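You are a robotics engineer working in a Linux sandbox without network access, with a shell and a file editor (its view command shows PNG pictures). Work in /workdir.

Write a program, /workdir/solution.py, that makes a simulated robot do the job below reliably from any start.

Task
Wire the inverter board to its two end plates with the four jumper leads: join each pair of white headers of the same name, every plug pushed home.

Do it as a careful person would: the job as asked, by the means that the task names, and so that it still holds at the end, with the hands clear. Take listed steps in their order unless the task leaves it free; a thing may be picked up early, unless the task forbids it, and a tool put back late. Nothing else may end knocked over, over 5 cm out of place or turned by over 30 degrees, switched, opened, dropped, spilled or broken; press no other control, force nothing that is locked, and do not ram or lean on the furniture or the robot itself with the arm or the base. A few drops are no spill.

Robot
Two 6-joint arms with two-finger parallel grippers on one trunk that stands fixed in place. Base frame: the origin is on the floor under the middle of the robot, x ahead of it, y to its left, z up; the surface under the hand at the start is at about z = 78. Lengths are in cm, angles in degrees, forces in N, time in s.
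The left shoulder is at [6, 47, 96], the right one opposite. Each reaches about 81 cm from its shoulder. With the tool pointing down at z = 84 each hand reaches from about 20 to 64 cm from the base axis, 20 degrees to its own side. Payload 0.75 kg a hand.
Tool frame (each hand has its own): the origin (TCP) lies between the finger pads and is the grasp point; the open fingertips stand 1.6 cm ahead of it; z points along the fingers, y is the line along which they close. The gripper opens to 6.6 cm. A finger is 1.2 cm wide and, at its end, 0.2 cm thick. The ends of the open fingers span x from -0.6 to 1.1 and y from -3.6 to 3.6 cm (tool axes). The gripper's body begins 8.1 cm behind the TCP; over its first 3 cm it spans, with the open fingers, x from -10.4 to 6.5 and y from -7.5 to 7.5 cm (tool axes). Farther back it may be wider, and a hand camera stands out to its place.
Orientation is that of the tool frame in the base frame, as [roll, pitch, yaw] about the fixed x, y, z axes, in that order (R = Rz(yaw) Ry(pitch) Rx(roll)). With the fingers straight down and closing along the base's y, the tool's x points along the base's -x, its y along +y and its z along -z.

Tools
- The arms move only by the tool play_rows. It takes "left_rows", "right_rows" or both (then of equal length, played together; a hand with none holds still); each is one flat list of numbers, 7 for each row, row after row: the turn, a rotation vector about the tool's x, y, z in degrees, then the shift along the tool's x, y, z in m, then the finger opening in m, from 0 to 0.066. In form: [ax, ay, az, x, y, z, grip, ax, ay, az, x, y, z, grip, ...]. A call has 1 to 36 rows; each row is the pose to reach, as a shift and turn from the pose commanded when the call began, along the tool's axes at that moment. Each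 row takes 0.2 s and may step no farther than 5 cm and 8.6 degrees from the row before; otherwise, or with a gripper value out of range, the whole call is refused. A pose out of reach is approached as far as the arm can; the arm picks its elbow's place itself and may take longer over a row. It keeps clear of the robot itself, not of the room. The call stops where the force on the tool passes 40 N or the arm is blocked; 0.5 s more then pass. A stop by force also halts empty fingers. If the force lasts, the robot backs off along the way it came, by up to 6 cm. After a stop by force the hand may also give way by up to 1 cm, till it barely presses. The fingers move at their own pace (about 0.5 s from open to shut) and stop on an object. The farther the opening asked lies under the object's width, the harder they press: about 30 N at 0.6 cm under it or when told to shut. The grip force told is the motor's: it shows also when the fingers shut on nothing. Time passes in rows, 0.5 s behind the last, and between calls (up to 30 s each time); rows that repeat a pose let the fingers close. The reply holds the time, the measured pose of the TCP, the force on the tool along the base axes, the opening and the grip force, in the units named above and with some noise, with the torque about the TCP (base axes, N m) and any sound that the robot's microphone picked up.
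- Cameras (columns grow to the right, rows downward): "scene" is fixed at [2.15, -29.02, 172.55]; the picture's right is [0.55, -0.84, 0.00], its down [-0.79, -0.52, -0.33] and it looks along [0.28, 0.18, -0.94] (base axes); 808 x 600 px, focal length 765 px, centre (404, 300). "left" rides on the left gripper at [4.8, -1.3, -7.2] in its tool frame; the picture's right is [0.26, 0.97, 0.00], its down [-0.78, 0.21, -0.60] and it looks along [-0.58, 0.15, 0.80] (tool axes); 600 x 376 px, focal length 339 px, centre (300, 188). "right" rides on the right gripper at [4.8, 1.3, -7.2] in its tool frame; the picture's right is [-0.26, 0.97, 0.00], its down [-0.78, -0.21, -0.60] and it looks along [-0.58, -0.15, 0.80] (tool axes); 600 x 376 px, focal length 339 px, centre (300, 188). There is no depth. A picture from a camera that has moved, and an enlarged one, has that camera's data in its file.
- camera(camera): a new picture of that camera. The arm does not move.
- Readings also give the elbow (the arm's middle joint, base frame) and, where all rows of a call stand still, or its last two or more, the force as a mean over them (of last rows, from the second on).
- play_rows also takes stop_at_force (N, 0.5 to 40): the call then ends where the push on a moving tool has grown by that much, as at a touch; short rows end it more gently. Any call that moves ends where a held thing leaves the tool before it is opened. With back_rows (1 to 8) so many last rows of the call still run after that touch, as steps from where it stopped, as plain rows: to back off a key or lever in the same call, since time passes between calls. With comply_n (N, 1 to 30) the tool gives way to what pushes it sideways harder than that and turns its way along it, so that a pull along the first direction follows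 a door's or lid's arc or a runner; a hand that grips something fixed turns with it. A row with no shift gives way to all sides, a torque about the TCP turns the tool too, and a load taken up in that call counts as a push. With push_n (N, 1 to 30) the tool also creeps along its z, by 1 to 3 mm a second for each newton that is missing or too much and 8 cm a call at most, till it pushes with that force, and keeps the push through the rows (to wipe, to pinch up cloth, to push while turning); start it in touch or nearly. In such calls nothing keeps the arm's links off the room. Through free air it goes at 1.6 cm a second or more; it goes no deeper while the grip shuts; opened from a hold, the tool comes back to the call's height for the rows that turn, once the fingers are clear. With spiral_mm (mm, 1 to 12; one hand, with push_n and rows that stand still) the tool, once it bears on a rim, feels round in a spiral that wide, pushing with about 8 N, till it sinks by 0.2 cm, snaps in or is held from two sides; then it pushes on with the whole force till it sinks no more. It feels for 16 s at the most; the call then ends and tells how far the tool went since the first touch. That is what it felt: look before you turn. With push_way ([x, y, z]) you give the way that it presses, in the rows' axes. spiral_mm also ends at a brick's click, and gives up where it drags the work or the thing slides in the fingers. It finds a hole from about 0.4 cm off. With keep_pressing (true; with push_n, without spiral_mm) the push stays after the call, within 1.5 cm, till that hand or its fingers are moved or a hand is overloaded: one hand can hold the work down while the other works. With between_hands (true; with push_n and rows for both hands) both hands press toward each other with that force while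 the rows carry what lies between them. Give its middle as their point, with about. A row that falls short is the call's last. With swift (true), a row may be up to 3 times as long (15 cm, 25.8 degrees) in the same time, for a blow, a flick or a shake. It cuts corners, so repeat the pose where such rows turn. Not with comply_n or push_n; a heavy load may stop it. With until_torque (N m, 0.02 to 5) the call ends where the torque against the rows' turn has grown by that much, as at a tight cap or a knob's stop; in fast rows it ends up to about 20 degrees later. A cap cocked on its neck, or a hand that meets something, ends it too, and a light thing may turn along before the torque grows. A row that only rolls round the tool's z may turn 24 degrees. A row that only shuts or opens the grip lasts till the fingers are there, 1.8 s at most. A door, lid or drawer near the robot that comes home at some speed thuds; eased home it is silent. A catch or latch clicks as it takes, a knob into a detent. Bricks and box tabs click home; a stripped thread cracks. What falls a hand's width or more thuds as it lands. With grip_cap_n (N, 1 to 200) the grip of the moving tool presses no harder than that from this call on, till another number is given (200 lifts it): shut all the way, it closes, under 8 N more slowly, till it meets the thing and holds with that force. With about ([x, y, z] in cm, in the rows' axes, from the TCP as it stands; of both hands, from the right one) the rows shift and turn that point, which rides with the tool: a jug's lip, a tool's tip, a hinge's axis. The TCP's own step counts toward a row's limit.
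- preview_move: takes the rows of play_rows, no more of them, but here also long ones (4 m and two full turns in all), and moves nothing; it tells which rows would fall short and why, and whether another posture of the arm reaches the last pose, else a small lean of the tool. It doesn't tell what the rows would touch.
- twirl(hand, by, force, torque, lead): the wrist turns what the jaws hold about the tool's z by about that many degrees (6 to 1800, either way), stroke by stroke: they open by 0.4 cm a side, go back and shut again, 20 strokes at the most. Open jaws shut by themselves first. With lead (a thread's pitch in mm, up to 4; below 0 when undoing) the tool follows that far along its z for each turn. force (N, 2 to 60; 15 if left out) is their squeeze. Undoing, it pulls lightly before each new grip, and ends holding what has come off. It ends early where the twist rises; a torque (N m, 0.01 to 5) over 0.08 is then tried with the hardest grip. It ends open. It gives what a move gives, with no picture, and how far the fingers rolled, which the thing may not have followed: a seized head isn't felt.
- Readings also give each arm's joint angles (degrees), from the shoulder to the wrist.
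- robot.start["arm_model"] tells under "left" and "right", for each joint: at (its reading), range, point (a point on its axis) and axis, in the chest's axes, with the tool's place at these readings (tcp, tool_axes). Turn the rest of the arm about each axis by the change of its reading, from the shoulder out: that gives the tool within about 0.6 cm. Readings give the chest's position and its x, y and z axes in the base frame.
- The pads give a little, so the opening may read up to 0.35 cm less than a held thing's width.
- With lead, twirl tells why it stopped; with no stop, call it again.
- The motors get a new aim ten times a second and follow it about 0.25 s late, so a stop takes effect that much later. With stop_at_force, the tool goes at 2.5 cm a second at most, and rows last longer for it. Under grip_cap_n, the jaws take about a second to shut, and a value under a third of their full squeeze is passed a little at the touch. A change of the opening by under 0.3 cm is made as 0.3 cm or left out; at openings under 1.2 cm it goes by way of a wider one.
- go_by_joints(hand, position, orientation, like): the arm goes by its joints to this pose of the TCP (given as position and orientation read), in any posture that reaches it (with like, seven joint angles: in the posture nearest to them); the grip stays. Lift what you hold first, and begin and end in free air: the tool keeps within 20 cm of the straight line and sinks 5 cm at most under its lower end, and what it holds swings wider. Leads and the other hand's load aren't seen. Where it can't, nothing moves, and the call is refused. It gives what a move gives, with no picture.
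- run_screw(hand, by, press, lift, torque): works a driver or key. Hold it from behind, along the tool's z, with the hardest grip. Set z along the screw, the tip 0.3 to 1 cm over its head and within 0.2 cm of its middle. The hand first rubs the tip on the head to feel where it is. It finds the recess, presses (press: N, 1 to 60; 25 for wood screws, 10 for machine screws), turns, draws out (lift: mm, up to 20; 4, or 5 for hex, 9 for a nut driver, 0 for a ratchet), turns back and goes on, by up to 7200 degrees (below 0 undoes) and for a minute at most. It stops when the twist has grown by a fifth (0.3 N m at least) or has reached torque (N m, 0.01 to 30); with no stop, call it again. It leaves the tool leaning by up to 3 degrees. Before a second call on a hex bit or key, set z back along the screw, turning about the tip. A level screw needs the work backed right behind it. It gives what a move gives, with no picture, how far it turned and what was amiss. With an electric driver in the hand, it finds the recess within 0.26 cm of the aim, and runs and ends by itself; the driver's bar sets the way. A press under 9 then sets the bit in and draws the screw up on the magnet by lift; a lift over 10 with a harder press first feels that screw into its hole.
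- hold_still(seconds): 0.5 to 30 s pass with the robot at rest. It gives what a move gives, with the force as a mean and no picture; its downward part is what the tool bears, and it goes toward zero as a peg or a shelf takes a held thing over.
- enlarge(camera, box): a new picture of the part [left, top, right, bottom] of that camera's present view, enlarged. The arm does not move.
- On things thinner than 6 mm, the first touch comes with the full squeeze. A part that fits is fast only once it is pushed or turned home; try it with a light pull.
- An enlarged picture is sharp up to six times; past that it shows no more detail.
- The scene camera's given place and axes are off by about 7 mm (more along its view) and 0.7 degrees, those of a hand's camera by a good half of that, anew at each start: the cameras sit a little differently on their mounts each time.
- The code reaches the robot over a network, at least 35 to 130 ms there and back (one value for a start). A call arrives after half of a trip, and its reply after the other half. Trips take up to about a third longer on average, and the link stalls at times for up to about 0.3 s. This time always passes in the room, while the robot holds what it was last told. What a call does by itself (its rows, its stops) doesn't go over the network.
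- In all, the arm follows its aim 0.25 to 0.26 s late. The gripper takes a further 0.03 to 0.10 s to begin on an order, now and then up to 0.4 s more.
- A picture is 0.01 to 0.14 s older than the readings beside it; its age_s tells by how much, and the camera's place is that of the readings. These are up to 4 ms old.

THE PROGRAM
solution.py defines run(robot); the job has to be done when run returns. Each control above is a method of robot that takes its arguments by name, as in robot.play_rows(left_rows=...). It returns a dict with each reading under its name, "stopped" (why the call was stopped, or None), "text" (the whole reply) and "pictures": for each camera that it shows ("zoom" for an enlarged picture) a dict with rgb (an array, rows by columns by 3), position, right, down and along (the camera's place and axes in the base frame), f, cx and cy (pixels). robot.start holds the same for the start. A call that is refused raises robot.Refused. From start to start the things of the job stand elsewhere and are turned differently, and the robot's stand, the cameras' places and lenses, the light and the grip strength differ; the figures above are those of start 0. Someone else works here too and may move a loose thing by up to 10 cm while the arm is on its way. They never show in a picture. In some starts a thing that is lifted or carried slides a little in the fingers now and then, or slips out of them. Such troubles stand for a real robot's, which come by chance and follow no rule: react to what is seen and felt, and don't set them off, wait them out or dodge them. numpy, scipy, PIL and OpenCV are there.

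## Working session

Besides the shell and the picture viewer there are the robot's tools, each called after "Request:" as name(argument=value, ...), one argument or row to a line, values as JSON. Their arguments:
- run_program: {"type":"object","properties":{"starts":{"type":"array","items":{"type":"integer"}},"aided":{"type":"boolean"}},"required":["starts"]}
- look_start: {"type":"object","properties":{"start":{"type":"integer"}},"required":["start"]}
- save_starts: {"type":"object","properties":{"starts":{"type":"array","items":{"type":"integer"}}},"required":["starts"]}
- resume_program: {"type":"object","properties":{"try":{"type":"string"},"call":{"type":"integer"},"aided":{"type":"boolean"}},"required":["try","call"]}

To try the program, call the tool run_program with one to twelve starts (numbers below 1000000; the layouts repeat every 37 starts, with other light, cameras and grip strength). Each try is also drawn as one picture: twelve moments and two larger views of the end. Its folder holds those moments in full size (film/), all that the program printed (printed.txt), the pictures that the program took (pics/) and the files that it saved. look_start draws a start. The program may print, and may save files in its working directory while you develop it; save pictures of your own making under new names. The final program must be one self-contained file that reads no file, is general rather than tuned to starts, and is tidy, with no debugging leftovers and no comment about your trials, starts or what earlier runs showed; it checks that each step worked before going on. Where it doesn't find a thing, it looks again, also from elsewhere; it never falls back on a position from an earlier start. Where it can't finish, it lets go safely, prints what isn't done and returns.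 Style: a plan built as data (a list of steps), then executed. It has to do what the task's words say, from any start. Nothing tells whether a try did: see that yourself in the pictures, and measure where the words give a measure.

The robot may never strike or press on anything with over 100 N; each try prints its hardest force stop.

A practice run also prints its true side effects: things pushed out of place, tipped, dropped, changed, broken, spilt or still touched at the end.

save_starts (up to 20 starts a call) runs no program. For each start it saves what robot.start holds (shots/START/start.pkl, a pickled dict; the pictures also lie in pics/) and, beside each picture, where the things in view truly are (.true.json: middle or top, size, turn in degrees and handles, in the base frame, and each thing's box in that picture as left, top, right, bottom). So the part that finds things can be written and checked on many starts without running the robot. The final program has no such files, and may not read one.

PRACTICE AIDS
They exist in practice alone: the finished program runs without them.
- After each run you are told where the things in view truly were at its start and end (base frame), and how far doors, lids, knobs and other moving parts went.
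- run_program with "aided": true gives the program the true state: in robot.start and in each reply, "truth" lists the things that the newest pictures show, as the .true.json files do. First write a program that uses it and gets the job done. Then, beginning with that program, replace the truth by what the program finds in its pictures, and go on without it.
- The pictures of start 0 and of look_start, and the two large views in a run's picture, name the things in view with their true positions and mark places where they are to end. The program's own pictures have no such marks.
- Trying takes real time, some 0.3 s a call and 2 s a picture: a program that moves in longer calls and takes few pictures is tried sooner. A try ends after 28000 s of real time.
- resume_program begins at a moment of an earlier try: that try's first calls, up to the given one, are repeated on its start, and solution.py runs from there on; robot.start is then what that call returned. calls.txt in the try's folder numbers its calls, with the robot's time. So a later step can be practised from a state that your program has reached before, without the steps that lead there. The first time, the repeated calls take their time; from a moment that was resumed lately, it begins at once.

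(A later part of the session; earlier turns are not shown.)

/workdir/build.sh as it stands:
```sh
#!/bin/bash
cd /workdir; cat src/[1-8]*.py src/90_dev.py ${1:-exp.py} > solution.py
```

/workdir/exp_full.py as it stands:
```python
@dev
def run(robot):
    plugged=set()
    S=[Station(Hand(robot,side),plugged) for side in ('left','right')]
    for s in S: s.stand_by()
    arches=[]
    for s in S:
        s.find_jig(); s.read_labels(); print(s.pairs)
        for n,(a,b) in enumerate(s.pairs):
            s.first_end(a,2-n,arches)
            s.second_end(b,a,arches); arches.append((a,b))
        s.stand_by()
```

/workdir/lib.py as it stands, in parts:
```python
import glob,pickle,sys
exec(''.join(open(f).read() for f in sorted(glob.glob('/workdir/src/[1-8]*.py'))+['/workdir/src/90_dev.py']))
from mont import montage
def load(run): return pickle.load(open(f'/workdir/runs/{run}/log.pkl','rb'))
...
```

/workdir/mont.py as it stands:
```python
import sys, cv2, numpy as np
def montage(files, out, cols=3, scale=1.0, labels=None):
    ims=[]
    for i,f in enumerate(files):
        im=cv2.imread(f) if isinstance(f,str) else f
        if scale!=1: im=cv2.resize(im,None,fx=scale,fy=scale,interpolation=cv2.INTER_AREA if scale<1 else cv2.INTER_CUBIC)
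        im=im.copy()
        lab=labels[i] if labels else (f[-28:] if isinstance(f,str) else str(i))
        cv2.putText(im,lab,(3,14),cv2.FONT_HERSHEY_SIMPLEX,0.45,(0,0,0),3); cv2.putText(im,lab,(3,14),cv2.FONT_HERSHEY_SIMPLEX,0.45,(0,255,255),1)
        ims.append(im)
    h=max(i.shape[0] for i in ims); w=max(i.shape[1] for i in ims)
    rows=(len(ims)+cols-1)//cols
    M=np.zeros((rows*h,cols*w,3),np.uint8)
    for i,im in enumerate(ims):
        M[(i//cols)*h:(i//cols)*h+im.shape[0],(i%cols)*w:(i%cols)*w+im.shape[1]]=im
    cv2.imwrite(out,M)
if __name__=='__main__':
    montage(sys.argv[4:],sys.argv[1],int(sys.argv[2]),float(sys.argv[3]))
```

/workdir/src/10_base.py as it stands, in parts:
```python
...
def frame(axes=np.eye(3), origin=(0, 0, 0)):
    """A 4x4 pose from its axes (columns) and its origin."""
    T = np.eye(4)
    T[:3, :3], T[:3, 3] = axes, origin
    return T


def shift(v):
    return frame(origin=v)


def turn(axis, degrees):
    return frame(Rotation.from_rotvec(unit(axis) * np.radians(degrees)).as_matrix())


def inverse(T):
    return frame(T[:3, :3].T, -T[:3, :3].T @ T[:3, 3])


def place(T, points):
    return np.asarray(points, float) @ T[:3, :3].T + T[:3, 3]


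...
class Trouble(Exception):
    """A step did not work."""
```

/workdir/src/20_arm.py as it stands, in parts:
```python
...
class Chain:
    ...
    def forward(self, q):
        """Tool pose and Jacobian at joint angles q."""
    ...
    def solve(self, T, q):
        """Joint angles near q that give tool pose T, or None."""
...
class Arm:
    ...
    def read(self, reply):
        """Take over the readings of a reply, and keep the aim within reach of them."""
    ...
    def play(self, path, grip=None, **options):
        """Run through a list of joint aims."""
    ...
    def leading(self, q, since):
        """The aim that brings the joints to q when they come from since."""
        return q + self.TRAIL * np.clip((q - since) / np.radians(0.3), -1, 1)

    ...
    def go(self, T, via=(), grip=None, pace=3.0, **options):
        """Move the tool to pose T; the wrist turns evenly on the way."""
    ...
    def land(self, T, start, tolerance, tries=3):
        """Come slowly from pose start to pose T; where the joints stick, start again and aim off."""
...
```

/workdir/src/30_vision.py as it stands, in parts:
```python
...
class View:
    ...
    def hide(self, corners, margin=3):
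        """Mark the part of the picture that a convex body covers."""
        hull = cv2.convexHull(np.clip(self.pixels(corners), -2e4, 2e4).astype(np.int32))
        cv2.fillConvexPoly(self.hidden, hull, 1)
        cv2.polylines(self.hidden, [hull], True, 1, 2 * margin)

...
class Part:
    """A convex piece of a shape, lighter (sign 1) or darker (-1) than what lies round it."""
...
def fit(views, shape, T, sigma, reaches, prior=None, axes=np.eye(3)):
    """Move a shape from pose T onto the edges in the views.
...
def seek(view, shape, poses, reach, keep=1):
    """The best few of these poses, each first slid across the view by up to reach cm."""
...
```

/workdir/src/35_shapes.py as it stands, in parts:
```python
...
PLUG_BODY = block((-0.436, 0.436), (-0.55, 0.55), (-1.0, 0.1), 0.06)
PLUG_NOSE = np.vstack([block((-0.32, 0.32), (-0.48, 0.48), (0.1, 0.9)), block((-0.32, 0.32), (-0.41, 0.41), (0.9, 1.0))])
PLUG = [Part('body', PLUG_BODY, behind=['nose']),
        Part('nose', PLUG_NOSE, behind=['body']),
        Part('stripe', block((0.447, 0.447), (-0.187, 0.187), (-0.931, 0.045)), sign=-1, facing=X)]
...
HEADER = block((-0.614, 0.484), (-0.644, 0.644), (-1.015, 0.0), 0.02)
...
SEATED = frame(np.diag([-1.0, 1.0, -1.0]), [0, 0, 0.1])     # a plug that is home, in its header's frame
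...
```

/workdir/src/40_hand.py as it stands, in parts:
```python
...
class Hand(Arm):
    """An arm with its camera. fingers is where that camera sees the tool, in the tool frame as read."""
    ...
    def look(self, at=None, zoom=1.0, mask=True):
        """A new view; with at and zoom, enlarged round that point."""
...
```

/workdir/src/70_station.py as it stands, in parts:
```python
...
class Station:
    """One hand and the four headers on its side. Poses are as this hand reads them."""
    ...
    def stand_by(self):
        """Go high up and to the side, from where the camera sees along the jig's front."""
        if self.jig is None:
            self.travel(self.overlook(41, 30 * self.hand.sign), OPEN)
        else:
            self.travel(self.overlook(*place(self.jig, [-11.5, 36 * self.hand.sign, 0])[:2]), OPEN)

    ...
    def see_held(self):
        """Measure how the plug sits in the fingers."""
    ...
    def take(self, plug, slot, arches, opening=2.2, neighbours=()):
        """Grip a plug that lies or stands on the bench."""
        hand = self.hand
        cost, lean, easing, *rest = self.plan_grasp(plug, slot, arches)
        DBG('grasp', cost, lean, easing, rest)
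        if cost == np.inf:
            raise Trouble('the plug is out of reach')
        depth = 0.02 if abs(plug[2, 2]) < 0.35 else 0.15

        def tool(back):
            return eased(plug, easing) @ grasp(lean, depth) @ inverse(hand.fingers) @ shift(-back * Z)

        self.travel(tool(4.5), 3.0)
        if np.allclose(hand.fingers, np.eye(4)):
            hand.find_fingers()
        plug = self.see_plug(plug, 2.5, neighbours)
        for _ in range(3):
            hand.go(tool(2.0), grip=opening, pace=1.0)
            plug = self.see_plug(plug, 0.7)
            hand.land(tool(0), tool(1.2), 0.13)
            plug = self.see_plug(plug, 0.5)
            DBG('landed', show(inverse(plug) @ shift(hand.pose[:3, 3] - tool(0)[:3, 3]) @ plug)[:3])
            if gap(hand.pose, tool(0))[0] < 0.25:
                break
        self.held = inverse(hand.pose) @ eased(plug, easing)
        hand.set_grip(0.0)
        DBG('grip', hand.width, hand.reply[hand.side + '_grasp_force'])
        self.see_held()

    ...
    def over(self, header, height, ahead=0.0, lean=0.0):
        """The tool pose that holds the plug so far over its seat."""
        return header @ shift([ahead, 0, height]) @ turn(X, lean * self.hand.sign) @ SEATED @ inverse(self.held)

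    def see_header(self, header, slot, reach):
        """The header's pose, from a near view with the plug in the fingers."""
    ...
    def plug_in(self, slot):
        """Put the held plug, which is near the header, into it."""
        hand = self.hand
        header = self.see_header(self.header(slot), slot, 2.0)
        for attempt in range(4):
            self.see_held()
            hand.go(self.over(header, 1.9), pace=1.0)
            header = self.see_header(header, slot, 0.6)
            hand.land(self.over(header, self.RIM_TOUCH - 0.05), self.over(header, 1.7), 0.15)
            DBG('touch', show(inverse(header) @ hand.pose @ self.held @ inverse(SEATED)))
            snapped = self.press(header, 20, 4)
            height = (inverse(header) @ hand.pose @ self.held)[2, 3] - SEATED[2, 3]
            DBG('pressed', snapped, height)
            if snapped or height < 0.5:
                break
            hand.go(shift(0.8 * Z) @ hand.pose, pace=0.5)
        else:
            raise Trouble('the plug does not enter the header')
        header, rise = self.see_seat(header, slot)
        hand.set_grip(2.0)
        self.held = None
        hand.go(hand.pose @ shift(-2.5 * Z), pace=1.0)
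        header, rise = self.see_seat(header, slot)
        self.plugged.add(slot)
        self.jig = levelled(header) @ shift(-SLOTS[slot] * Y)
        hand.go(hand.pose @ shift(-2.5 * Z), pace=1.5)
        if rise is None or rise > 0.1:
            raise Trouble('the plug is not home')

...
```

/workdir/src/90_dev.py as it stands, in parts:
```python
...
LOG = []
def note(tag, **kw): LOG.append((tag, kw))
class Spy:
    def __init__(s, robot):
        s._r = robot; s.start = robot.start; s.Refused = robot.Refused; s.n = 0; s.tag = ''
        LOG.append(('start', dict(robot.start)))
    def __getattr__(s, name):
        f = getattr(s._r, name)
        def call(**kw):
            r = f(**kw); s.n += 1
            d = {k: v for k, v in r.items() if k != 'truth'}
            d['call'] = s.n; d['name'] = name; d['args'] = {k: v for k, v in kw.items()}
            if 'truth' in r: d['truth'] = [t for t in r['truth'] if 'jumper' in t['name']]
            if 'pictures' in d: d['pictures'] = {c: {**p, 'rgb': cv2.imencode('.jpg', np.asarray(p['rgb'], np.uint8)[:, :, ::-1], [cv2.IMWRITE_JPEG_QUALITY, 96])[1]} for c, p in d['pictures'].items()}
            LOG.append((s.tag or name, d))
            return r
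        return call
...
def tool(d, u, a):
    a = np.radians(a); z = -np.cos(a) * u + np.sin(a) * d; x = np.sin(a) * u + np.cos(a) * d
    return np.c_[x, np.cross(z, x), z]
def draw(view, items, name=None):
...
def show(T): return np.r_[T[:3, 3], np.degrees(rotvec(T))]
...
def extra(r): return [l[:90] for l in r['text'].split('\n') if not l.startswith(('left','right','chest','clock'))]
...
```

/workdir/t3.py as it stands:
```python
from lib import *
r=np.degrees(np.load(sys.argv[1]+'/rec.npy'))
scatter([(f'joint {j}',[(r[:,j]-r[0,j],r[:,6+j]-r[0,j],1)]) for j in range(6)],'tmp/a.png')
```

Request:
run_program(
  starts=[0],
)

```text
start 0: the program ran to its end; ended at 183 s after 94 calls; force stops 0; side effects: none; picture: runs/024_start0/film.png
truly, at the start (base frame, cm): jumper lead middle [28.3, 3.2, 78.2]; white jumper plug middle [27.5, 13.7, 78.4], turned -176.0 degrees; white jumper plug middle [29.1, -7.2, 78.4], turned 4.0 degrees; jumper lead middle [31.2, -34.7, 78.2]; white jumper plug middle [28.7, -24.5, 78.4], turned -167.0 degrees; white jumper plug middle [33.6, -44.9, 78.4], turned 13.0 degrees; jumper lead middle [30.4, -0.9, 78.2]; white jumper plug middle [29.8, 9.6, 78.4], turned -177.0 degrees; white jumper plug middle [31.0, -11.4, 78.4], turned 3.0 degrees; jumper lead middle [32.4, -29.9, 78.2]; white jumper plug middle [30.0, -19.7, 78.4], turned -167.0 degrees; white jumper plug middle [34.8, -40.1, 78.4], turned 13.0 degrees; wiring chart middle [53.1, -3.5, 84.2], turned -90.0 degrees; fan plate of the leaning inverter of the left stac middle [61.4, 1.1, 79.8], turned -90.0 degrees; ink pad middle [59.0, 13.8, 78.8], turned -90.0 degrees; fan rotor of the leaning inverter of the left stac middle [62.7, 1.1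, 80.4], turned to 0.0 degrees (shut 0.0, open 360.0)
truly, at the end (base frame, cm): jumper lead middle [28.3, 3.2, 78.2]; white jumper plug middle [27.5, 13.7, 78.4], turned -176.0 degrees; white jumper plug middle [29.1, -7.2, 78.4], turned 4.0 degrees; jumper lead middle [31.2, -34.7, 78.2]; white jumper plug middle [28.7, -24.5, 78.4], turned -167.0 degrees; white jumper plug middle [33.6, -44.9, 78.4], turned 13.0 degrees; jumper lead middle [30.4, -0.9, 78.2]; white jumper plug middle [29.8, 9.6, 78.4], turned -177.0 degrees; white jumper plug middle [31.0, -11.4, 78.4], turned 3.0 degrees; jumper lead middle [32.4, -29.9, 78.2]; white jumper plug middle [30.0, -19.7, 78.4], turned -167.0 degrees; white jumper plug middle [34.8, -40.1, 78.4], turned 13.0 degrees; wiring chart middle [53.1, -3.5, 84.2], turned -90.0 degrees; ink pad middle [59.0, 13.8, 78.8], turned -90.0 degrees; route card middle [53.8, -23.0, 78.1], turned -87.0 degrees; fan plate of the leaning inverter of the left stac middle [61.4, 1.1, 79.8], turned -90.0 degrees
truly, parts that move: fan rotor of the leaning inverter of the left stac turns from 0 (shut) to 360 (open) degrees: 0 at the start, 0 to 0 on the way, 0 at the end; red rocker switch of the inverter in work turns from -11 (shut) to 11 (open) degrees: -11 at the start, -11 to -11 on the way, -11 at the end
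[[ 1.5   0.02  0.17 -0.07 -0.18  0.    0.18  0.02 -0.04 -0.07]
 [ 1.5  -0.08  0.25 -0.21 -0.29  0.07  0.4   0.13 -0.06 -0.04]
 [ 1.5  -0.11  0.06 -0.06  0.06  0.2  -0.14  0.1   0.1  -0.  ]
 [ 1.5   0.04  0.22  0.1  -0.44  0.13  0.58  0.03  0.06 -0.12]
 [ 1.5   0.1   0.03 -0.36  0.1   0.35 -0.01  0.02 -0.14  0.17]
 [ 1.5  -0.06  0.27 -0.28 -0.11  0.3   0.32  0.13 -0.01 -0.03]
 [ 1.5   0.01 -0.09 -0.11 -0.35  0.15  0.45  0.09 -0.1   0.2 ]
 [ 1.5   0.09  0.06 -0.29 -0.27  0.55  0.63  0.09 -0.08  0.2 ]
 [ 1.5  -0.07  0.27  0.02 -0.65  0.14  0.78  0.14  0.04 -0.09]
 [ 1.5  -0.02  0.07  0.1  -0.47  0.11  0.34  0.07  0.04  0.  ]
 [ 2.5   0.02  0.17 -0.18  0.14  0.44 -0.2   0.04  0.07 -0.02]
 [ 2.5  -0.07  0.13 -0.   -0.17  0.2  -0.17  0.09  0.09 -0.04]
 [ 2.5   0.03  0.49 -0.22 -0.26  0.1   0.28  0.04 -0.06 -0.23]
 [ 2.5   0.01  0.02  0.13 -0.05  0.26  0.03  0.01  0.14 -0.02]
 [ 2.5   0.09 -0.08  0.12 -0.09 -0.02 -0.15 -0.07 -0.    0.02]
 [ 2.5   0.03  0.2  -0.04 -0.09  0.1  -0.17 -0.    0.02 -0.11]
 [ 2.5   0.14  0.12 -0.04 -0.16  0.21 -0.04 -0.05 -0.03 -0.02]
 [ 2.5  -0.    0.32 -0.02 -0.33  0.26  0.66  0.07  0.08 -0.15]
 [ 2.5  -0.02  0.   -0.01 -0.21  0.25  0.31  0.07  0.05  0.07]
 [ 2.5   0.06 -0.17  0.07 -0.36  0.01  0.09  0.01 -0.07  0.17]]
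```

```bash
cd /workdir; python3 t3.py runs/024_start0
```

```text
(no output)
```

View /workdir/tmp/a.png

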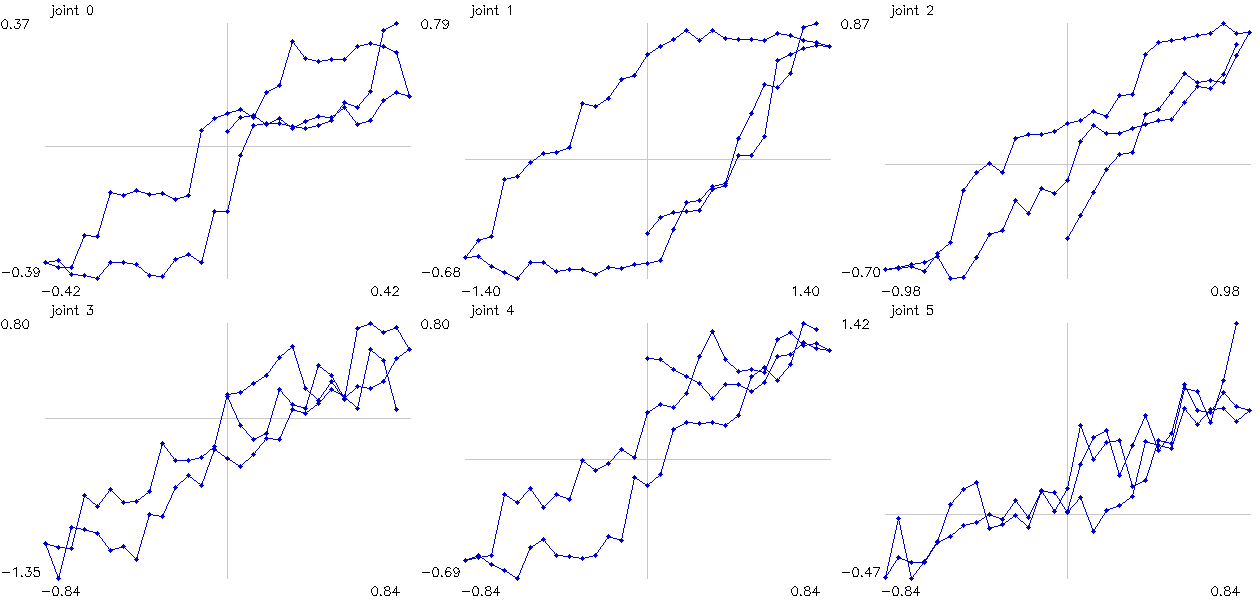

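```bash
cd /workdir; cat res.py | head -40; python3 - <<'EOF'
p='/workdir/src/90_dev.py'; s=open(p).read()
s=s.replace("""            r = f(**kw); s.n += 1
""","""            LOG.append(('state', (s.n, snapshot())))
            r = f(**kw); s.n += 1
""")
s=s.replace("class Spy:","""STATIONS = []
def snapshot():
    import copy
    return copy.deepcopy([({k: v for k, v in s.__dict__.items() if k not in ('hand',)},
                           {k: v for k, v in s.hand.__dict__.items() if k not in ('robot', 'chain', 'reply')}) for s in STATIONS])
def restore(robot, run, call):
    \"\"\"stations as they stood just before call+1 of that run\"\"\"
    log = pickle.load(open(f'/workdir/runs/{run}/log.pkl', 'rb'))
    state = next(r[1] for t, r in log if t == 'state' and r[0] == call)
    now = robot.start; robot.start = log[0][1]; LOG[0] = log[0]; robot.n = call
    plugged = state[0][0]['plugged']
    for side, (a, b) in zip(('left', 'right'), state):
        s = Station(Hand(robot, side), plugged); s.__dict__.update(a); s.hand.__dict__.update(b); s.hand.reply = now; STATIONS.append(s)
    return STATIONS
class Spy:""")
open(p,'w').write(s)
p='/workdir/src/70_station.py'; s=open(p).read()
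s=s.replace("""            header = self.see_header(header, slot, 0.6)
""","""            header = self.last_header = self.see_header(header, slot, 0.6)
""")
s=s.replace("depth = 0.02 if abs","depth = -0.1 if abs")
open(p,'w').write(s)
p='/workdir/exp_full.py'; s=open(p).read()
s=s.replace("    for s in S: s.stand_by()\n","    STATIONS.extend(S)\n    for s in S: s.stand_by()\n")
open(p,'w').write(s)
EOF
cat > exp.py <<'EOF'
def see_both(s,header,slot,tag='both'):
    hand=s.hand
    view=hand.look(place(header,0.4*Z),3.2)
    plug=view.tool@s.held
    body=[PLUG[0],PLUG[2],Part('nose',PLUG_NOSE,behind=['body'],keep=lambda p:p[:,2]<0.6)]
    f=max((fit([view],body,T,(0.2,(3,6,3)),(0.1,0.06,0.04,0.02),axes=plug[:3,:3]) for T in seek(view,body,[plug],0.4,1)),key=lambda f:f.merit)
    im=draw(view,[(body,f.pose)])
    for c in (PLUG_BODY,PLUG_NOSE): view.hide(place(f.pose,c))
    shape=[Part('h',HEADER)]
    g=fit([view],shape,seek(view,shape,[header],0.4)[0],(0.1,0.5),(0.08,0.05,0.03,0.02),prior=header)
    cv2.imwrite(f'dbg_{hand.robot.n:03d}_{tag}.jpg',np.maximum(im,draw(view,[(shape,g.pose)])))
    rel=inverse(g.pose)@f.pose
    print(f'[{hand.robot.n}] tip',place(rel,Z),'rot',show(rel@inverse(SEATED))[3:],'slip',show(inverse(plug)@f.pose),'hdr',show(inverse(header)@g.pose)[:3],f'{f.score:.2f} {g.score:.2f}','F',hand.force)
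    return g.pose,f.pose
K=np.array([62,260,280,55,115,15.])
def loaded(hand,q,F,point):
    T,J=hand.chain.forward(q); lever=T[:3,:3]@point
    Jv=(J[:3]+np.cross(J[3:].T,lever).T)/100
    return q+Jv.T@F/K
def plug_in(self,slot):
    hand=self.hand
    header = self.see_header(self.header(slot), slot, 2.0)
    self.see_held()
    hand.go(self.over(header, 1.9), pace=1.0)
    header = self.last_header = self.see_header(header, slot, 0.6)
    hand.land(self.over(header, 1.05), self.over(header, 1.8), 0.1)
    see_both(self,header,slot)
    q=hand.chain.solve(self.over(header,0.85),hand.q)
    for F in (0,3,6,9,12,15,18):
        a=loaded(hand,hand.leading(q,hand.chain.solve(self.over(header,1.8),q)),-F*Z,place(self.held,Z))
        r=hand.play(list(np.linspace(hand.aim,a,4)[1:])+[a]*2); print(F,extra(r))
        see_both(self,header,slot)
    raise Trouble('stop')
Station.plug_in=plug_in
EOF
cat exp_full.py >> exp.py; ./build.sh
```

```text
def resume(robot, run, side='left'):
    H,held,fingers,aim=pickle.load(open('/workdir/tmp/state.pkl','rb'))
    log=pickle.load(open(f'/workdir/runs/{run}/log.pkl','rb'))
    robot.start=log[0][1]
    h=Hand(robot,side); h.read(robot.hold_still(seconds=0.5)); h.aim=aim; h.fingers=fingers; h.grip=0.0
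    return h,H,held
def extra(r): return [l for l in r['text'].split('\n') if not l.startswith(('left','right','chest','clock'))]
```

Request:
run_program(
  starts=[0],
)

```text
start 0: the program ran to its end; ended at 68 s after 65 calls; force stops 0; side effects: jumper a is still touched; picture: runs/025_start0/film.png
truly, at the start (base frame, cm): jumper lead middle [28.3, 3.2, 78.2]; white jumper plug middle [27.5, 13.7, 78.4], turned -176.0 degrees; white jumper plug middle [29.1, -7.2, 78.4], turned 4.0 degrees; jumper lead middle [31.2, -34.7, 78.2]; white jumper plug middle [28.7, -24.5, 78.4], turned -167.0 degrees; white jumper plug middle [33.6, -44.9, 78.4], turned 13.0 degrees; jumper lead middle [30.4, -0.9, 78.2]; white jumper plug middle [29.8, 9.6, 78.4], turned -177.0 degrees; white jumper plug middle [31.0, -11.4, 78.4], turned 3.0 degrees; jumper lead middle [32.4, -29.9, 78.2]; white jumper plug middle [30.0, -19.7, 78.4], turned -167.0 degrees; white jumper plug middle [34.8, -40.1, 78.4], turned 13.0 degrees; wiring chart middle [53.1, -3.5, 84.2], turned -90.0 degrees; fan plate of the leaning inverter of the left stac middle [61.4, 1.1, 79.8], turned -90.0 degrees; ink pad middle [59.0, 13.8, 78.8], turned -90.0 degrees; fan rotor of the leaning inverter of the left stac middle [62.7, 1.1, 80.4], turned to 0.0 degrees (shut 0.0, open 360.0)
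truly, at the end (base frame, cm): jumper lead middle [37.7, -1.1, 84.3]; white jumper plug middle [38.6, 4.9, 81.6], turned -90.0 degrees; white jumper plug middle [34.4, -7.8, 79.1], turned -94.0 degrees; jumper lead middle [31.2, -34.7, 78.2]; white jumper plug middle [28.7, -24.5, 78.4], turned -167.0 degrees; white jumper plug middle [33.6, -44.9, 78.4], turned 13.0 degrees; jumper lead middle [30.4, -0.9, 78.2]; white jumper plug middle [29.8, 9.6, 78.4], turned -177.0 degrees; white jumper plug middle [31.0, -11.4, 78.4], turned 3.0 degrees; jumper lead middle [32.4, -29.9, 78.2]; white jumper plug middle [30.0, -19.7, 78.4], turned -167.0 degrees; white jumper plug middle [34.8, -40.1, 78.4], turned 13.0 degrees; wiring chart middle [53.1, -3.5, 84.2], turned -90.0 degrees; ink pad middle [59.0, 13.8, 78.8], turned -90.0 degrees; fan plate of the leaning inverter of the left stac middle [61.4, 1.1, 79.8], turned -90.0 degrees; terminal knob middle [58.5, -7.8, 79.1], turned -90.0 degrees
truly, parts that move: fan rotor of the leaning inverter of the left stac turns from 0 (shut) to 360 (open) degrees: 0 at the start, 0 to 0 on the way, 0 at the end; red rocker switch of the inverter in work turns from -11 (shut) to 11 (open) degrees: -11 at the start, -11 to -11 on the way, -11 at the end
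61   0.37   2.22]
[25] leads 6 [(array([-11.,  16.]), 2, 0.73, 0), (array([-8., 12.]), 2, 0.69, 0), (array([ -8., -22.]), 1, 0.0, 0)]
[25] options [(np.float64(1.3), array([-9.7 ,  5.95])), (np.float64(0.66), array([-11.27,  26.7 ])), (np.float64(0.87), array([-9.02, 22.61])), (np.float64(1.06), array([-7.84,  1.84]))]
[25] grasp 0.08 40 0 [ 1.75 16.26]
[27] fingers 0.94 [-0.41 -0.    0.36  0.01 -0.03  0.28]
[28] plug 0.84 [-0.95 -0.06  0.1   0.35 -0.07 -0.25]
[30] plug 0.85 [ 0.07  0.07 -0.04  0.19  0.31  0.04]
[36] plug 0.86 [ 0.03  0.04 -0.01  0.07  0.11 -0.05]
[36] landed [ 0.1  -0.14 -0.05]
[37] grip 0.95 30.4
[38] held 0.93 [ 0.02 -0.11  0.03  0.19  0.49 -0.03]
[44] held 0.85 [-0.    0.    0.   -0.37  0.12  0.56]
[45] header 0.90 [ 0.48  0.29  0.17 -1.47  0.45  0.43]
[46] held 0.86 [ 0.    0.   -0.    0.    0.03 -0.02]
[49] header 0.97 [ 0.08 -0.05  0.03 -0.31  0.56 -0.23]
[51] tip [ 0.06 -0.15  0.19] rot [-0.62 -0.58  0.16] slip [ 0.01 -0.   -0.    0.04  0.01 -0.04] hdr [0.   0.03 0.01] 0.92 0.95 F [ 0.4 -1.1  3.9]
0 []
[53] tip [ 0.03 -0.1  -0.07] rot [-0.33 -0.32 -0.  ] slip [ 0.02 -0.   -0.    0.04  0.07 -0.13] hdr [-0.01  0.04  0.02] 0.92 0.95 F [-2.6  3.7  4. ]
3 []
[55] tip [ 0.02 -0.11 -0.07] rot [ 0.   -0.18 -0.12] slip [ 0.01  0.   -0.   -0.05  0.22 -0.1 ] hdr [0.   0.04 0.02] 0.92 0.95 F [-0.9 -2.6  7.3]
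6 []
[57] tip [ 0.02 -0.1  -0.07] rot [-0.07 -0.1   0.06] slip [ 0.02  0.   -0.01  0.    0.36 -0.18] hdr [ 0.01  0.05 -0.  ] 0.92 0.94 F [-4.6  9.  12.5]
9 []
[59] tip [ 0.03 -0.1  -0.08] rot [ 0.01  0.1  -0.06] slip [ 0.01  0.   -0.01 -0.01  0.39 -0.06] hdr [-0.    0.04  0.01] 0.92 0.95 F [-3.8  6.6 16.1]
12 []
[61] tip [ 0.02 -0.1  -0.07] rot [-0.01  0.3   0.09] slip [ 0.02 -0.   -0.01  0.05  0.54 -0.14] hdr [ 0.01  0.03 -0.01] 0.92 0.94 F [-2.   1.7 17.6]
15 []
[63] tip [ 0.03 -0.1  -0.08] rot [-0.11  0.3   0.06] slip [ 0.02  0.   -0.05 -0.01  0.4  -0.23] hdr [0.02 0.03 0.01] 0.91 0.94 F [ 0.2 -3.8 19.1]
18 []
[65] tip [ 0.02 -0.1  -0.07] rot [0.   0.22 0.07] slip [ 0.02  0.   -0.07 -0.19  0.18 -0.11] hdr [-0.01  0.06  0.01] 0.91 0.95 F [ 1.  -3.6 19.9]
Traceback (most recent call last):
  File "solution.py", line 1249, in run
    body(spy)
    ~~~~^^^^^
  File "solution.py", line 1344, in run
    s.first_end(a,2-n,arches)
    ~~~~~~~~~~~^^^^^^^^^^^^^^
  File "solution.py", line 1177, in first_end
    self.plug_in(slot)
    ~~~~~~~~~~~~^^^^^^
  File "solution.py", line 1332, in plug_in
    raise Trouble('stop')
<run_path>.Trouble: stop
```

```bash
cd /workdir; sed -n '1,/^def plug_in/p' exp.py | head -n -1 > expl.py; cp expl.py exp.py; cat >> exp.py <<'EOF'
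@dev
def run(robot):
    s=restore(robot,'025_start0',55)[0]; hand=s.hand; header=s.last_header; slot=0
    base=hand.aim.copy()
    for fy in (0.3,0.6,0.9,1.2,1.5,1.8,2.2,2.6,3,3.5):
        a=loaded(hand,base,fy*Y,place(s.held,Z))
        r=hand.play(list(np.linspace(hand.aim,a,3)[1:])+[a]*1); print(fy,extra(r),end=' ')
        H,P=see_both(s,header,slot)
        if place(inverse(H)@P,Z)[2]<-0.2: break
    q=hand.q.copy()
    for F in (3,6,9,12,15,18,22):
        a=loaded(hand,hand.leading(hand.q,hand.chain.solve(shift(Z)@hand.pose,hand.q)),-F*Z,place(s.held,Z))
        r=hand.play(list(np.linspace(hand.aim,a,4)[1:])+[a]*2); print(F,extra(r),end=' ')
        see_both(s,header,slot)
EOF
./build.sh
```

```text
(no output)
```

Request:
resume_program(
  try="025_start0",
  call=55,
)

```text
start 0: the program ran to its end; ended at 85 s after 34 calls; force stops 0; side effects: jumper a is still touched; picture: runs/026_start0/film.png
truly, at the start (base frame, cm): jumper lead middle [28.3, 3.2, 78.2]; white jumper plug middle [27.5, 13.7, 78.4], turned -176.0 degrees; white jumper plug middle [29.1, -7.2, 78.4], turned 4.0 degrees; jumper lead middle [31.2, -34.7, 78.2]; white jumper plug middle [28.7, -24.5, 78.4], turned -167.0 degrees; white jumper plug middle [33.6, -44.9, 78.4], turned 13.0 degrees; jumper lead middle [30.4, -0.9, 78.2]; white jumper plug middle [29.8, 9.6, 78.4], turned -177.0 degrees; white jumper plug middle [31.0, -11.4, 78.4], turned 3.0 degrees; jumper lead middle [32.4, -29.9, 78.2]; white jumper plug middle [30.0, -19.7, 78.4], turned -167.0 degrees; white jumper plug middle [34.8, -40.1, 78.4], turned 13.0 degrees; wiring chart middle [53.1, -3.5, 84.2], turned -90.0 degrees; fan plate of the leaning inverter of the left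 stac middle [61.4, 1.1, 79.8], turned -90.0 degrees; ink pad middle [59.0, 13.8, 78.8], turned -90.0 degrees; fan rotor of the leaning inverter of the left stac middle [62.7, 1.1, 80.4], turned to 0.0 degrees (shut 0.0, open 360.0)
truly, at the end (base frame, cm): jumper lead middle [37.7, -1.1, 84.3]; white jumper plug middle [38.6, 4.9, 81.6], turned -90.0 degrees; white jumper plug middle [34.4, -7.8, 79.1], turned -94.0 degrees; jumper lead middle [31.2, -34.7, 78.2]; white jumper plug middle [28.7, -24.5, 78.4], turned -167.0 degrees; white jumper plug middle [33.6, -44.9, 78.4], turned 13.0 degrees; jumper lead middle [30.4, -0.9, 78.2]; white jumper plug middle [29.8, 9.6, 78.4], turned -177.0 degrees; white jumper plug middle [31.0, -11.4, 78.4], turned 3.0 degrees; jumper lead middle [32.4, -29.9, 78.2]; white jumper plug middle [30.0, -19.7, 78.4], turned -167.0 degrees; white jumper plug middle [34.8, -40.1, 78.4], turned 13.0 degrees; wiring chart middle [53.1, -3.5, 84.2], turned -90.0 degrees; ink pad middle [59.0, 13.8, 78.8], turned -90.0 degrees; fan plate of the leaning inverter of the left stac middle [61.4, 1.1, 79.8], turned -90.0 degrees; terminal knob middle [58.5, -7.8, 79.1], turned -90.0 degrees
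truly, parts that move: fan rotor of the leaning inverter of the left stac turns from 0 (shut) to 360 (open) degrees: 0 at the start, 0 to 0 on the way, 0 at the end; red rocker switch of the inverter in work turns from -11 (shut) to 11 (open) degrees: -11 at the start, -11 to -11 on the way, -11 at the end
 0.95 F [-1.   4.4  7.5]
0.6 [] [59] tip [ 0.02 -0.1  -0.07] rot [-0.06  0.01  0.11] slip [ 0.01  0.   -0.   -0.04  0.25 -0.19] hdr [ 0.    0.03 -0.01] 0.92 0.95 F [-3.6  5.5  7.7]
0.9 [] [61] tip [ 0.02 -0.1  -0.07] rot [-0.01  0.13  0.1 ] slip [ 0.01  0.   -0.   -0.03  0.31 -0.18] hdr [ 0.    0.03 -0.01] 0.92 0.95 F [-2.8  2.6  8.3]
1.2 [] [63] tip [ 0.02 -0.1  -0.07] rot [-0.02  0.13  0.1 ] slip [ 0.02  0.   -0.   -0.01  0.34 -0.22] hdr [ 0.    0.03 -0.01] 0.92 0.95 F [-1.  -3.8  6.5]
1.5 [] [65] tip [ 0.02 -0.1  -0.08] rot [-0.03  0.08  0.12] slip [ 0.02  0.   -0.01  0.01  0.32 -0.25] hdr [-0.    0.03 -0.01] 0.92 0.95 F [-0.5 -3.4  6.8]
1.8 [] [67] tip [ 0.02 -0.1  -0.08] rot [-0.08  0.24  0.22] slip [ 0.02 -0.   -0.01  0.04  0.36 -0.25] hdr [ 0.02  0.04 -0.  ] 0.92 0.95 F [-2.9  6.7  8.9]
2.2 [] [69] tip [ 0.02 -0.1  -0.08] rot [-0.09  0.42  0.17] slip [ 0.02 -0.   -0.01  0.08  0.45 -0.21] hdr [ 0.01  0.05 -0.01] 0.93 0.95 F [-1.6 -0.9  6.7]
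2.6 [] [71] tip [ 0.01 -0.1  -0.07] rot [-0.19  0.23  0.22] slip [ 0.02 -0.   -0.01  0.09  0.37 -0.2 ] hdr [ 0.02  0.05 -0.01] 0.92 0.94 F [-0.1 -6.9  5.9]
3 [] [73] tip [ 0.02 -0.1  -0.08] rot [-0.12  0.41  0.15] slip [ 0.02 -0.   -0.01  0.05  0.52 -0.25] hdr [ 0.02  0.04 -0.  ] 0.92 0.95 F [-3.9 -2.8  8.6]
3.5 [] [75] tip [ 0.01 -0.08 -0.07] rot [-0.19  0.45  0.32] slip [ 0.02 -0.   -0.01  0.02  0.67 -0.21] hdr [0.01 0.04 0.01] 0.92 0.94 F [-2.5  1.7  6.8]
3 [] [77] tip [ 0.02 -0.08 -0.07] rot [-0.07  0.32  0.37] slip [ 0.02  0.   -0.01 -0.08  0.67 -0.25] hdr [-0.01  0.05 -0.01] 0.92 0.94 F [-0.5  0.6  7.8]
6 [] [79] tip [ 0.02 -0.08 -0.07] rot [-0.04  0.28  0.39] slip [ 0.02  0.   -0.01 -0.07  0.66 -0.34] hdr [ 0.    0.04 -0.01] 0.92 0.94 F [-3.3  3.2 12.8]
9 [] [81] tip [ 0.01 -0.08 -0.07] rot [-0.04  0.26  0.41] slip [ 0.03  0.   -0.02  0.03  0.9  -0.33] hdr [ 0.01  0.05 -0.01] 0.92 0.95 F [-4.4  8.4 16.4]
12 [] [83] tip [ 0.01 -0.08 -0.07] rot [-0.07  0.29  0.45] slip [ 0.03  0.   -0.03 -0.01  1.03 -0.28] hdr [ 0.02  0.05 -0.01] 0.92 0.94 F [-4.1  3.5 20.6]
15 [] [85] tip [ 0.01 -0.09 -0.07] rot [-0.05  0.37  0.47] slip [ 0.04  0.   -0.04 -0.07  1.15 -0.27] hdr [0.01 0.06 0.  ] 0.92 0.95 F [-1.8 -0.3 20.6]
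18 [] [87] tip [ 0.01 -0.09 -0.07] rot [-0.1   0.31  0.49] slip [ 0.04  0.   -0.07 -0.15  1.14 -0.27] hdr [0.01 0.06 0.  ] 0.91 0.95 F [-1.3  3.  24.1]
22 [] [89] tip [ 0.02 -0.08 -0.07] rot [-0.1   0.33  0.54] slip [ 0.03  0.   -0.19 -0.29  1.16 -0.21] hdr [ 0.02  0.04 -0.01] 0.91 0.95 F [-1.   1.4 29. ]
```

```bash
cd /workdir; python3 - <<'EOF'
s=open('expl.py').read()
s=s.replace("""print(f'[{hand.robot.n}] tip',place(rel,Z),'rot',show(rel@inverse(SEATED))[3:],'slip',show(inverse(plug)@f.pose),'hdr',show(inverse(header)@g.pose)[:3],f'{f.score:.2f} {g.score:.2f}','F',hand.force)""",
"""print(f'[{hand.robot.n}]{tag} tip',place(rel,Z),'rot',np.round(show(rel@inverse(SEATED))[3:],1),'slip',show(inverse(plug)@f.pose)[[0,2,4]],f'{f.score:.2f} {g.score:.2f}','F',hand.force)""")
open('expl.py','w').write(s)
EOF
cp expl.py exp.py; cat >> exp.py <<'EOF'
def cocked(s,header,tip,share):
    sign=s.hand.sign
    return header@shift(tip)@turn(Y,9*share)@turn(X,-6*share*sign)@frame(SEATED[:3,:3])@shift(-Z)@inverse(s.held)
def bear(s,T,F,rows=4,since=None):
    hand=s.hand
    q=hand.chain.solve(T,hand.q)
    a=loaded(hand,hand.leading(q,hand.q),np.array(F,float),place(s.held,Z))
    return hand.play(list(np.linspace(hand.aim,a,rows+1)[1:])+[a]*2)
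@dev
def run(robot):
    s=restore(robot,'025_start0',49)[0]; hand=s.hand; header=s.last_header; slot=0
    for k in range(5):
        hand.go(cocked(s,header,[-0.13,-0.15,0.9],1),pace=0.6)
        hand.go(cocked(s,header,[-0.13,-0.15,0.3],1),pace=0.2)
        H,P=see_both(s,header,slot,'hover'); s.held=inverse(hand.pose)@P; header=shift(H[:3,3]-header[:3,3])@header
        bear(s,cocked(s,header,[-0.13,-0.15,-0.1],1),[0,0,-1.5]); see_both(s,header,slot,'down')
        bear(s,cocked(s,header,[0.08,0.08,-0.3],1),[1.5,1.5,-1.5]); see_both(s,header,slot,'side')
        bear(s,cocked(s,header,[0.05,0.05,-0.5],0),[0.7,0.7,-2.5],6); see_both(s,header,slot,'up')
        bear(s,cocked(s,header,[0,0,0.0],0),[0,0,1],4)
        hand.go(cocked(s,header,[0,0,0.9],0),pace=0.4)
EOF
./build.sh
```

```text
(no output)
```

Request:
resume_program(
  try="025_start0",
  call=49,
)

```text
start 0: the program ran to its end; ended at 121 s after 55 calls; force stops 0; side effects: jumper a is still touched; picture: runs/027_start0/film.png
truly, at the start (base frame, cm): jumper lead middle [28.3, 3.2, 78.2]; white jumper plug middle [27.5, 13.7, 78.4], turned -176.0 degrees; white jumper plug middle [29.1, -7.2, 78.4], turned 4.0 degrees; jumper lead middle [31.2, -34.7, 78.2]; white jumper plug middle [28.7, -24.5, 78.4], turned -167.0 degrees; white jumper plug middle [33.6, -44.9, 78.4], turned 13.0 degrees; jumper lead middle [30.4, -0.9, 78.2]; white jumper plug middle [29.8, 9.6, 78.4], turned -177.0 degrees; white jumper plug middle [31.0, -11.4, 78.4], turned 3.0 degrees; jumper lead middle [32.4, -29.9, 78.2]; white jumper plug middle [30.0, -19.7, 78.4], turned -167.0 degrees; white jumper plug middle [34.8, -40.1, 78.4], turned 13.0 degrees; wiring chart middle [53.1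, -3.5, 84.2], turned -90.0 degrees; fan plate of the leaning inverter of the left stac middle [61.4, 1.1, 79.8], turned -90.0 degrees; ink pad middle [59.0, 13.8, 78.8], turned -90.0 degrees; fan rotor of the leaning inverter of the left stac middle [62.7, 1.1, 80.4], turned to 0.0 degrees (shut 0.0, open 360.0)
truly, at the end (base frame, cm): jumper lead middle [38.0, -1.1, 84.6]; white jumper plug middle [38.7, 4.9, 82.3], turned -90.0 degrees; white jumper plug middle [35.6, -8.4, 79.0], turned -89.0 degrees; jumper lead middle [31.2, -34.7, 78.2]; white jumper plug middle [28.7, -24.5, 78.4], turned -167.0 degrees; white jumper plug middle [33.6, -44.9, 78.4], turned 13.0 degrees; jumper lead middle [30.4, -0.9, 78.2]; white jumper plug middle [29.8, 9.6, 78.4], turned -177.0 degrees; white jumper plug middle [31.0, -11.4, 78.4], turned 3.0 degrees; jumper lead middle [32.4, -29.9, 78.2]; white jumper plug middle [30.0, -19.7, 78.4], turned -167.0 degrees; white jumper plug middle [34.8, -40.1, 78.4], turned 13.0 degrees; wiring chart middle [53.1, -3.5, 84.2], turned -90.0 degrees; ink pad middle [59.0, 13.8, 78.8], turned -90.0 degrees; fan plate of the leaning inverter of the left stac middle [61.4, 1.1, 79.8], turned -90.0 degrees; terminal knob middle [58.5, -7.8, 79.1], turned -90.0 degrees
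truly, parts that move: fan rotor of the leaning inverter of the left stac turns from 0 (shut) to 360 (open) degrees: 0 at the start, 0 to 0 on the way, 0 at the end; red rocker switch of the inverter in work turns from -11 (shut) to 11 (open) degrees: -11 at the start, -11 to -11 on the way, -11 at the end
[52]hover tip [-0.1  -0.    0.27] rot [-6.2  9.1  0.5] slip [ 0.01 -0.    0.02] 0.92 0.94 F [-1.9  1.7  3.3]
[54]down tip [-0.09 -0.   -0.08] rot [-6.1  9.   0.5] slip [0.02 0.03 0.01] 0.91 0.95 F [-3.2  7.9  5.3]
[56]side tip [ 0.24  0.03 -0.23] rot [-6.4  9.7  0.7] slip [0.02 0.03 1.06] 0.89 0.96 F [-2.8 -2.2  7.3]
[58]up tip [ 0.23  0.04 -0.34] rot [-0.5  0.5  0.8] slip [0.03 0.03 1.12] 0.85 0.94 F [-4.9  9.3  6.8]
[63]hover tip [-0.08 -0.24  0.51] rot [-7.2  9.5  0.4] slip [0.02 0.03 0.43] 0.95 0.96 F [ 1.4 -1.6  4.1]
[65]down tip [-0.15 -0.14 -0.07] rot [-6.2  8.8  0.6] slip [ 0.02 -0.02 -0.15] 0.90 0.95 F [-4.2  9.5  5. ]
[67]side tip [ 0.18  0.03 -0.26] rot [-6.2  8.6  0.2] slip [ 0.02 -0.02 -0.15] 0.90 0.95 F [ 1.3 -5.1  1.4]
[69]up tip [ 0.23  0.04 -0.37] rot [-0.4 -0.3  0.5] slip [ 0.01 -0.02  0.02] 0.85 0.94 F [-5.2  9.   8.3]
[74]hover tip [-0.03 -0.12  0.3 ] rot [-6.2  8.2  0.7] slip [ 0.01  0.13 -0.66] 0.96 0.95 F [ 1.  -2.2  2.2]
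[76]down tip [-0.16 -0.16 -0.08] rot [-5.7  9.   0.3] slip [ 0.02 -0.01  0.19] 0.89 0.95 F [-1.8 -0.2  6. ]
[78]side tip [ 0.04  0.06 -0.12] rot [-5.8 10.5  0.5] slip [ 0.05 -0.01  1.86] 0.91 0.94 F [ 1.9 -9.9  2.1]
[80]up tip [ 0.48  0.41 -0.07] rot [0.7 2.7 1.2] slip [ 0.06 -0.03  3.32] 0.96 0.96 F [-4.  10.4 10.9]
[85]hover tip [-0.27 -0.11  0.23] rot [-5.4 12.   1.2] slip [ 0.07 -0.03  3.16] 0.89 0.94 F [-3.1  4.2  4.3]
[87]down tip [-0.01 -0.23 -0.09] rot [-6.3  9.   0.6] slip [ 0.01 -0.    0.14] 0.89 0.95 F [ 0.5 -1.6  7.1]
[89]side tip [ 0.05 -0.23 -0.1 ] rot [-7.5  9.1 -0.1] slip [ 0.02 -0.01  0.73] 0.91 0.95 F [  0.5 -10.5   2.9]
[91]up tip [ 0.22  0.03 -0.32] rot [-1.2  0.9  0. ] slip [ 0.02 -0.02  1.52] 0.91 0.95 F [-5.8  9.4  9.5]
[96]hover tip [-0.06 -0.04  0.29] rot [-7.2  9.   0.1] slip [ 0.   -0.02  0.31] 0.96 0.96 F [-4.   8.1  4. ]
[98]down tip [-0.12 -0.12 -0.06] rot [-5.9  8.8  0.4] slip [0.03 0.01 0.13] 0.91 0.94 F [-2.7  7.7  5.3]
[100]side tip [ 0.23  0.03 -0.23] rot [-6.7  8.7  0.7] slip [ 0.04  0.01 -0.07] 0.91 0.96 F [ 1.7 -9.   2. ]
[102]up tip [ 0.24  0.03 -0.32] rot [-0.4 -0.5  0.6] slip [0.02 0.01 0.22] 0.91 0.95 F [-5.   8.7  9.5]
```

```bash
cd /workdir; head -8 runs/027_start0/printed.txt
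```

```text
[52]hover tip [-0.1  -0.    0.27] rot [-6.2  9.1  0.5] slip [ 0.01 -0.    0.02] 0.92 0.94 F [-1.9  1.7  3.3]
[54]down tip [-0.09 -0.   -0.08] rot [-6.1  9.   0.5] slip [0.02 0.03 0.01] 0.91 0.95 F [-3.2  7.9  5.3]
[56]side tip [ 0.24  0.03 -0.23] rot [-6.4  9.7  0.7] slip [0.02 0.03 1.06] 0.89 0.96 F [-2.8 -2.2  7.3]
[58]up tip [ 0.23  0.04 -0.34] rot [-0.5  0.5  0.8] slip [0.03 0.03 1.12] 0.85 0.94 F [-4.9  9.3  6.8]
[63]hover tip [-0.08 -0.24  0.51] rot [-7.2  9.5  0.4] slip [0.02 0.03 0.43] 0.95 0.96 F [ 1.4 -1.6  4.1]
[65]down tip [-0.15 -0.14 -0.07] rot [-6.2  8.8  0.6] slip [ 0.02 -0.02 -0.15] 0.90 0.95 F [-4.2  9.5  5. ]
[67]side tip [ 0.18  0.03 -0.26] rot [-6.2  8.6  0.2] slip [ 0.02 -0.02 -0.15] 0.90 0.95 F [ 1.3 -5.1  1.4]
[69]up tip [ 0.23  0.04 -0.37] rot [-0.4 -0.3  0.5] slip [ 0.01 -0.02  0.02] 0.85 0.94 F [-5.2  9.   8.3]
```

```bash
cd /workdir; python3 - <<'EOF'
import json,glob
d=json.load(open(glob.glob('shots/0/pics/*scene*.true.json')[0]))
for t in (d if isinstance(d,list) else d['things'] if 'things' in d else d.values()):
    if 'plug' in str(t): print(t); break
EOF
cd runs/027_start0; python3 ../../mont.py ../../tmp/a.png 3 1 dbg_096* dbg_100* dbg_102*; sed -n 1,60p ../../calplug.py | cut -c1-220
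```

```text
{'name': 'white jumper plug', 'centre': [27.5, 13.7, 78.4], 'size': [1.1, 0.9, 2.0], 'yaw': -176.0, 'tilt': 90, 'foot_top_z': [78.0, 78.9], 'box': [236, 218, 253, 231]}
exec(open('cal.py').read())
names=dict(bw=0.55,bt=0.45,z0=-1.0,z1=0.1,c=0.05,nw=0.46,nt=0.33,nb=0.33,z2=1.0,tc=0.1,tl=0.1,sw=0.18,s0=-0.95,s1=0.05,sx=0.45)
def verts(m):
    body=[]
    for sx,sy,(z,sz) in itertools.product((1,-1),(1,-1),((m['z0'],-1),(m['z1'],1))):
        for k in range(3):
            v=np.array([sx*m['bt'],sy*m['bw'],z])-m['c']*np.array([sx,sy,sz]); v[k]+=m['c']*[sx,sy,sz][k]; body.append(v)
    nose=[[x,sy*w,z] for x in (m['nt'],-m['nb']) for sy in (1,-1) for w,z in ((m['nw'],m['z1']),(m['nw'],m['z2']-m['tl']),(m['nw']-m['tc'],m['z2']))]
    st=[[m['sx'],-m['sw'],m['s0']],[m['sx'],m['sw'],m['s0']],[m['sx'],m['sw'],m['s1']],[m['sx'],-m['sw'],m['s1']]]
    return np.array(body+nose+st)
L=[p for _,_,p in pics('006_start0','plug')]
# rough starts: stripe corners by threshold + nominal pose
Rp=np.c_[Z,np.cross(rot(Z,3)@Y,Z),rot(Z,3)@Y]; P=np.array([29.8,9.6,78.45])
poses=[]
for p in L:
    C=camR(p); R=C@Rp; t=C@(P-p['position'])
    im=p['rgb'].astype(int); m=((im.min(2)>60)&(im[...,0]>im[...,1]*0.8)&(im[...,0]<im[...,1]*1.3)).astype(np.uint8)
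    n,lab,st,ce=cv2.connectedComponentsWithStats(m); k=1+np.argmax(st[1:,4])
    u=ce[k]; t=np.array([(u[0]-p['cx'])/p['f'],(u[1]-p['cy'])/p['f'],1])*t[2]
    poses.append(np.r_[Rot.from_matrix(R).as_rotvec(),t])
poses=np.array(poses); m=dict(names)
def cam(pose,V): return V@Rot.from_rotvec(pose[:3]).as_matrix().T+pose[3:]
for it,reach in enumerate([20,14,10,6,4,4,3,3,3,3]):
    V=verts(m); obs=[]
    for p,pose in zip(L,poses):
        V2=proj(p,cam(pose,V)); img=cv2.GaussianBlur(p['rgb'].min(2).astype(np.float32),(0,0),0.7)
        hb,hn=hull(V2[:24]),hull(V2[24:36])
        S=hull_edges(V2[:24],[hn],5)+[(a+24,b+24,t,n) for a,b,t,n in hull_edges(V2[24:36],[hb],5)]
        for a in range(4): S+=seg(V2,36+a,36+(a+1)%4,V2[36:40].mean(0),5,sign=-1)
        a,b,t,n=[np.array(x) for x in zip(*S)]
        uv=proj(p,cam(pose,V[a]+(V[b]-V[a])*t[:,None])); off,ok=search(img,uv,n,reach)
        ok&=(uv[:,1]<370)
        obs.append((a[ok],b[ok],t[ok],n[ok],(uv+n*off[:,None])[ok]))
    free=[k for k in names if k not in('bw','z0')] if it>=4 else []
    def res(x):
        mm=dict(m); mm.update(zip(free,x)); V=verts(mm); r=[]
        for p,pose,(a,b,t,n,uv) in zip(L,x[len(free):].reshape(-1,6),obs):
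            r.append(((proj(p,cam(pose,V[a]+(V[b]-V[a])*t[:,None]))-uv)*n).sum(1))
        return np.concatenate(r)
    s=least_squares(res,np.r_[[m[k] for k in free],poses.ravel()],loss='cauchy',f_scale=max(0.4,reach/6),max_nfev=15)
    m.update(zip(free,s.x)); poses=s.x[len(free):].reshape(-1,6); print(it,np.median(np.abs(s.fun)))
print({k:round(float(v),3) for k,v in m.items()})
ims=[]; V=verts(m)
for p,pose,o in zip(L,poses,obs):
    im=p['rgb'][:,:,::-1].copy(); V2=proj(p,cam(pose,V))
    for h in (V2[:24],V2[24:36],V2[36:]): cv2.polylines(im,[((hull(h)-0.5)*16).astype(np.int32)],True,(0,255,255),1,cv2.LINE_AA,4)
    ims.append(im); C=camR(p); R=Rot.from_rotvec(pose[:3]).as_matrix()
    print('rot err',rvec(C.T@R@Rp.T),'plug seen at',C.T@pose[3:]+p['position'],'dist',pose[5].round(2))
montage(ims,'tmp/m1.png',3)
```

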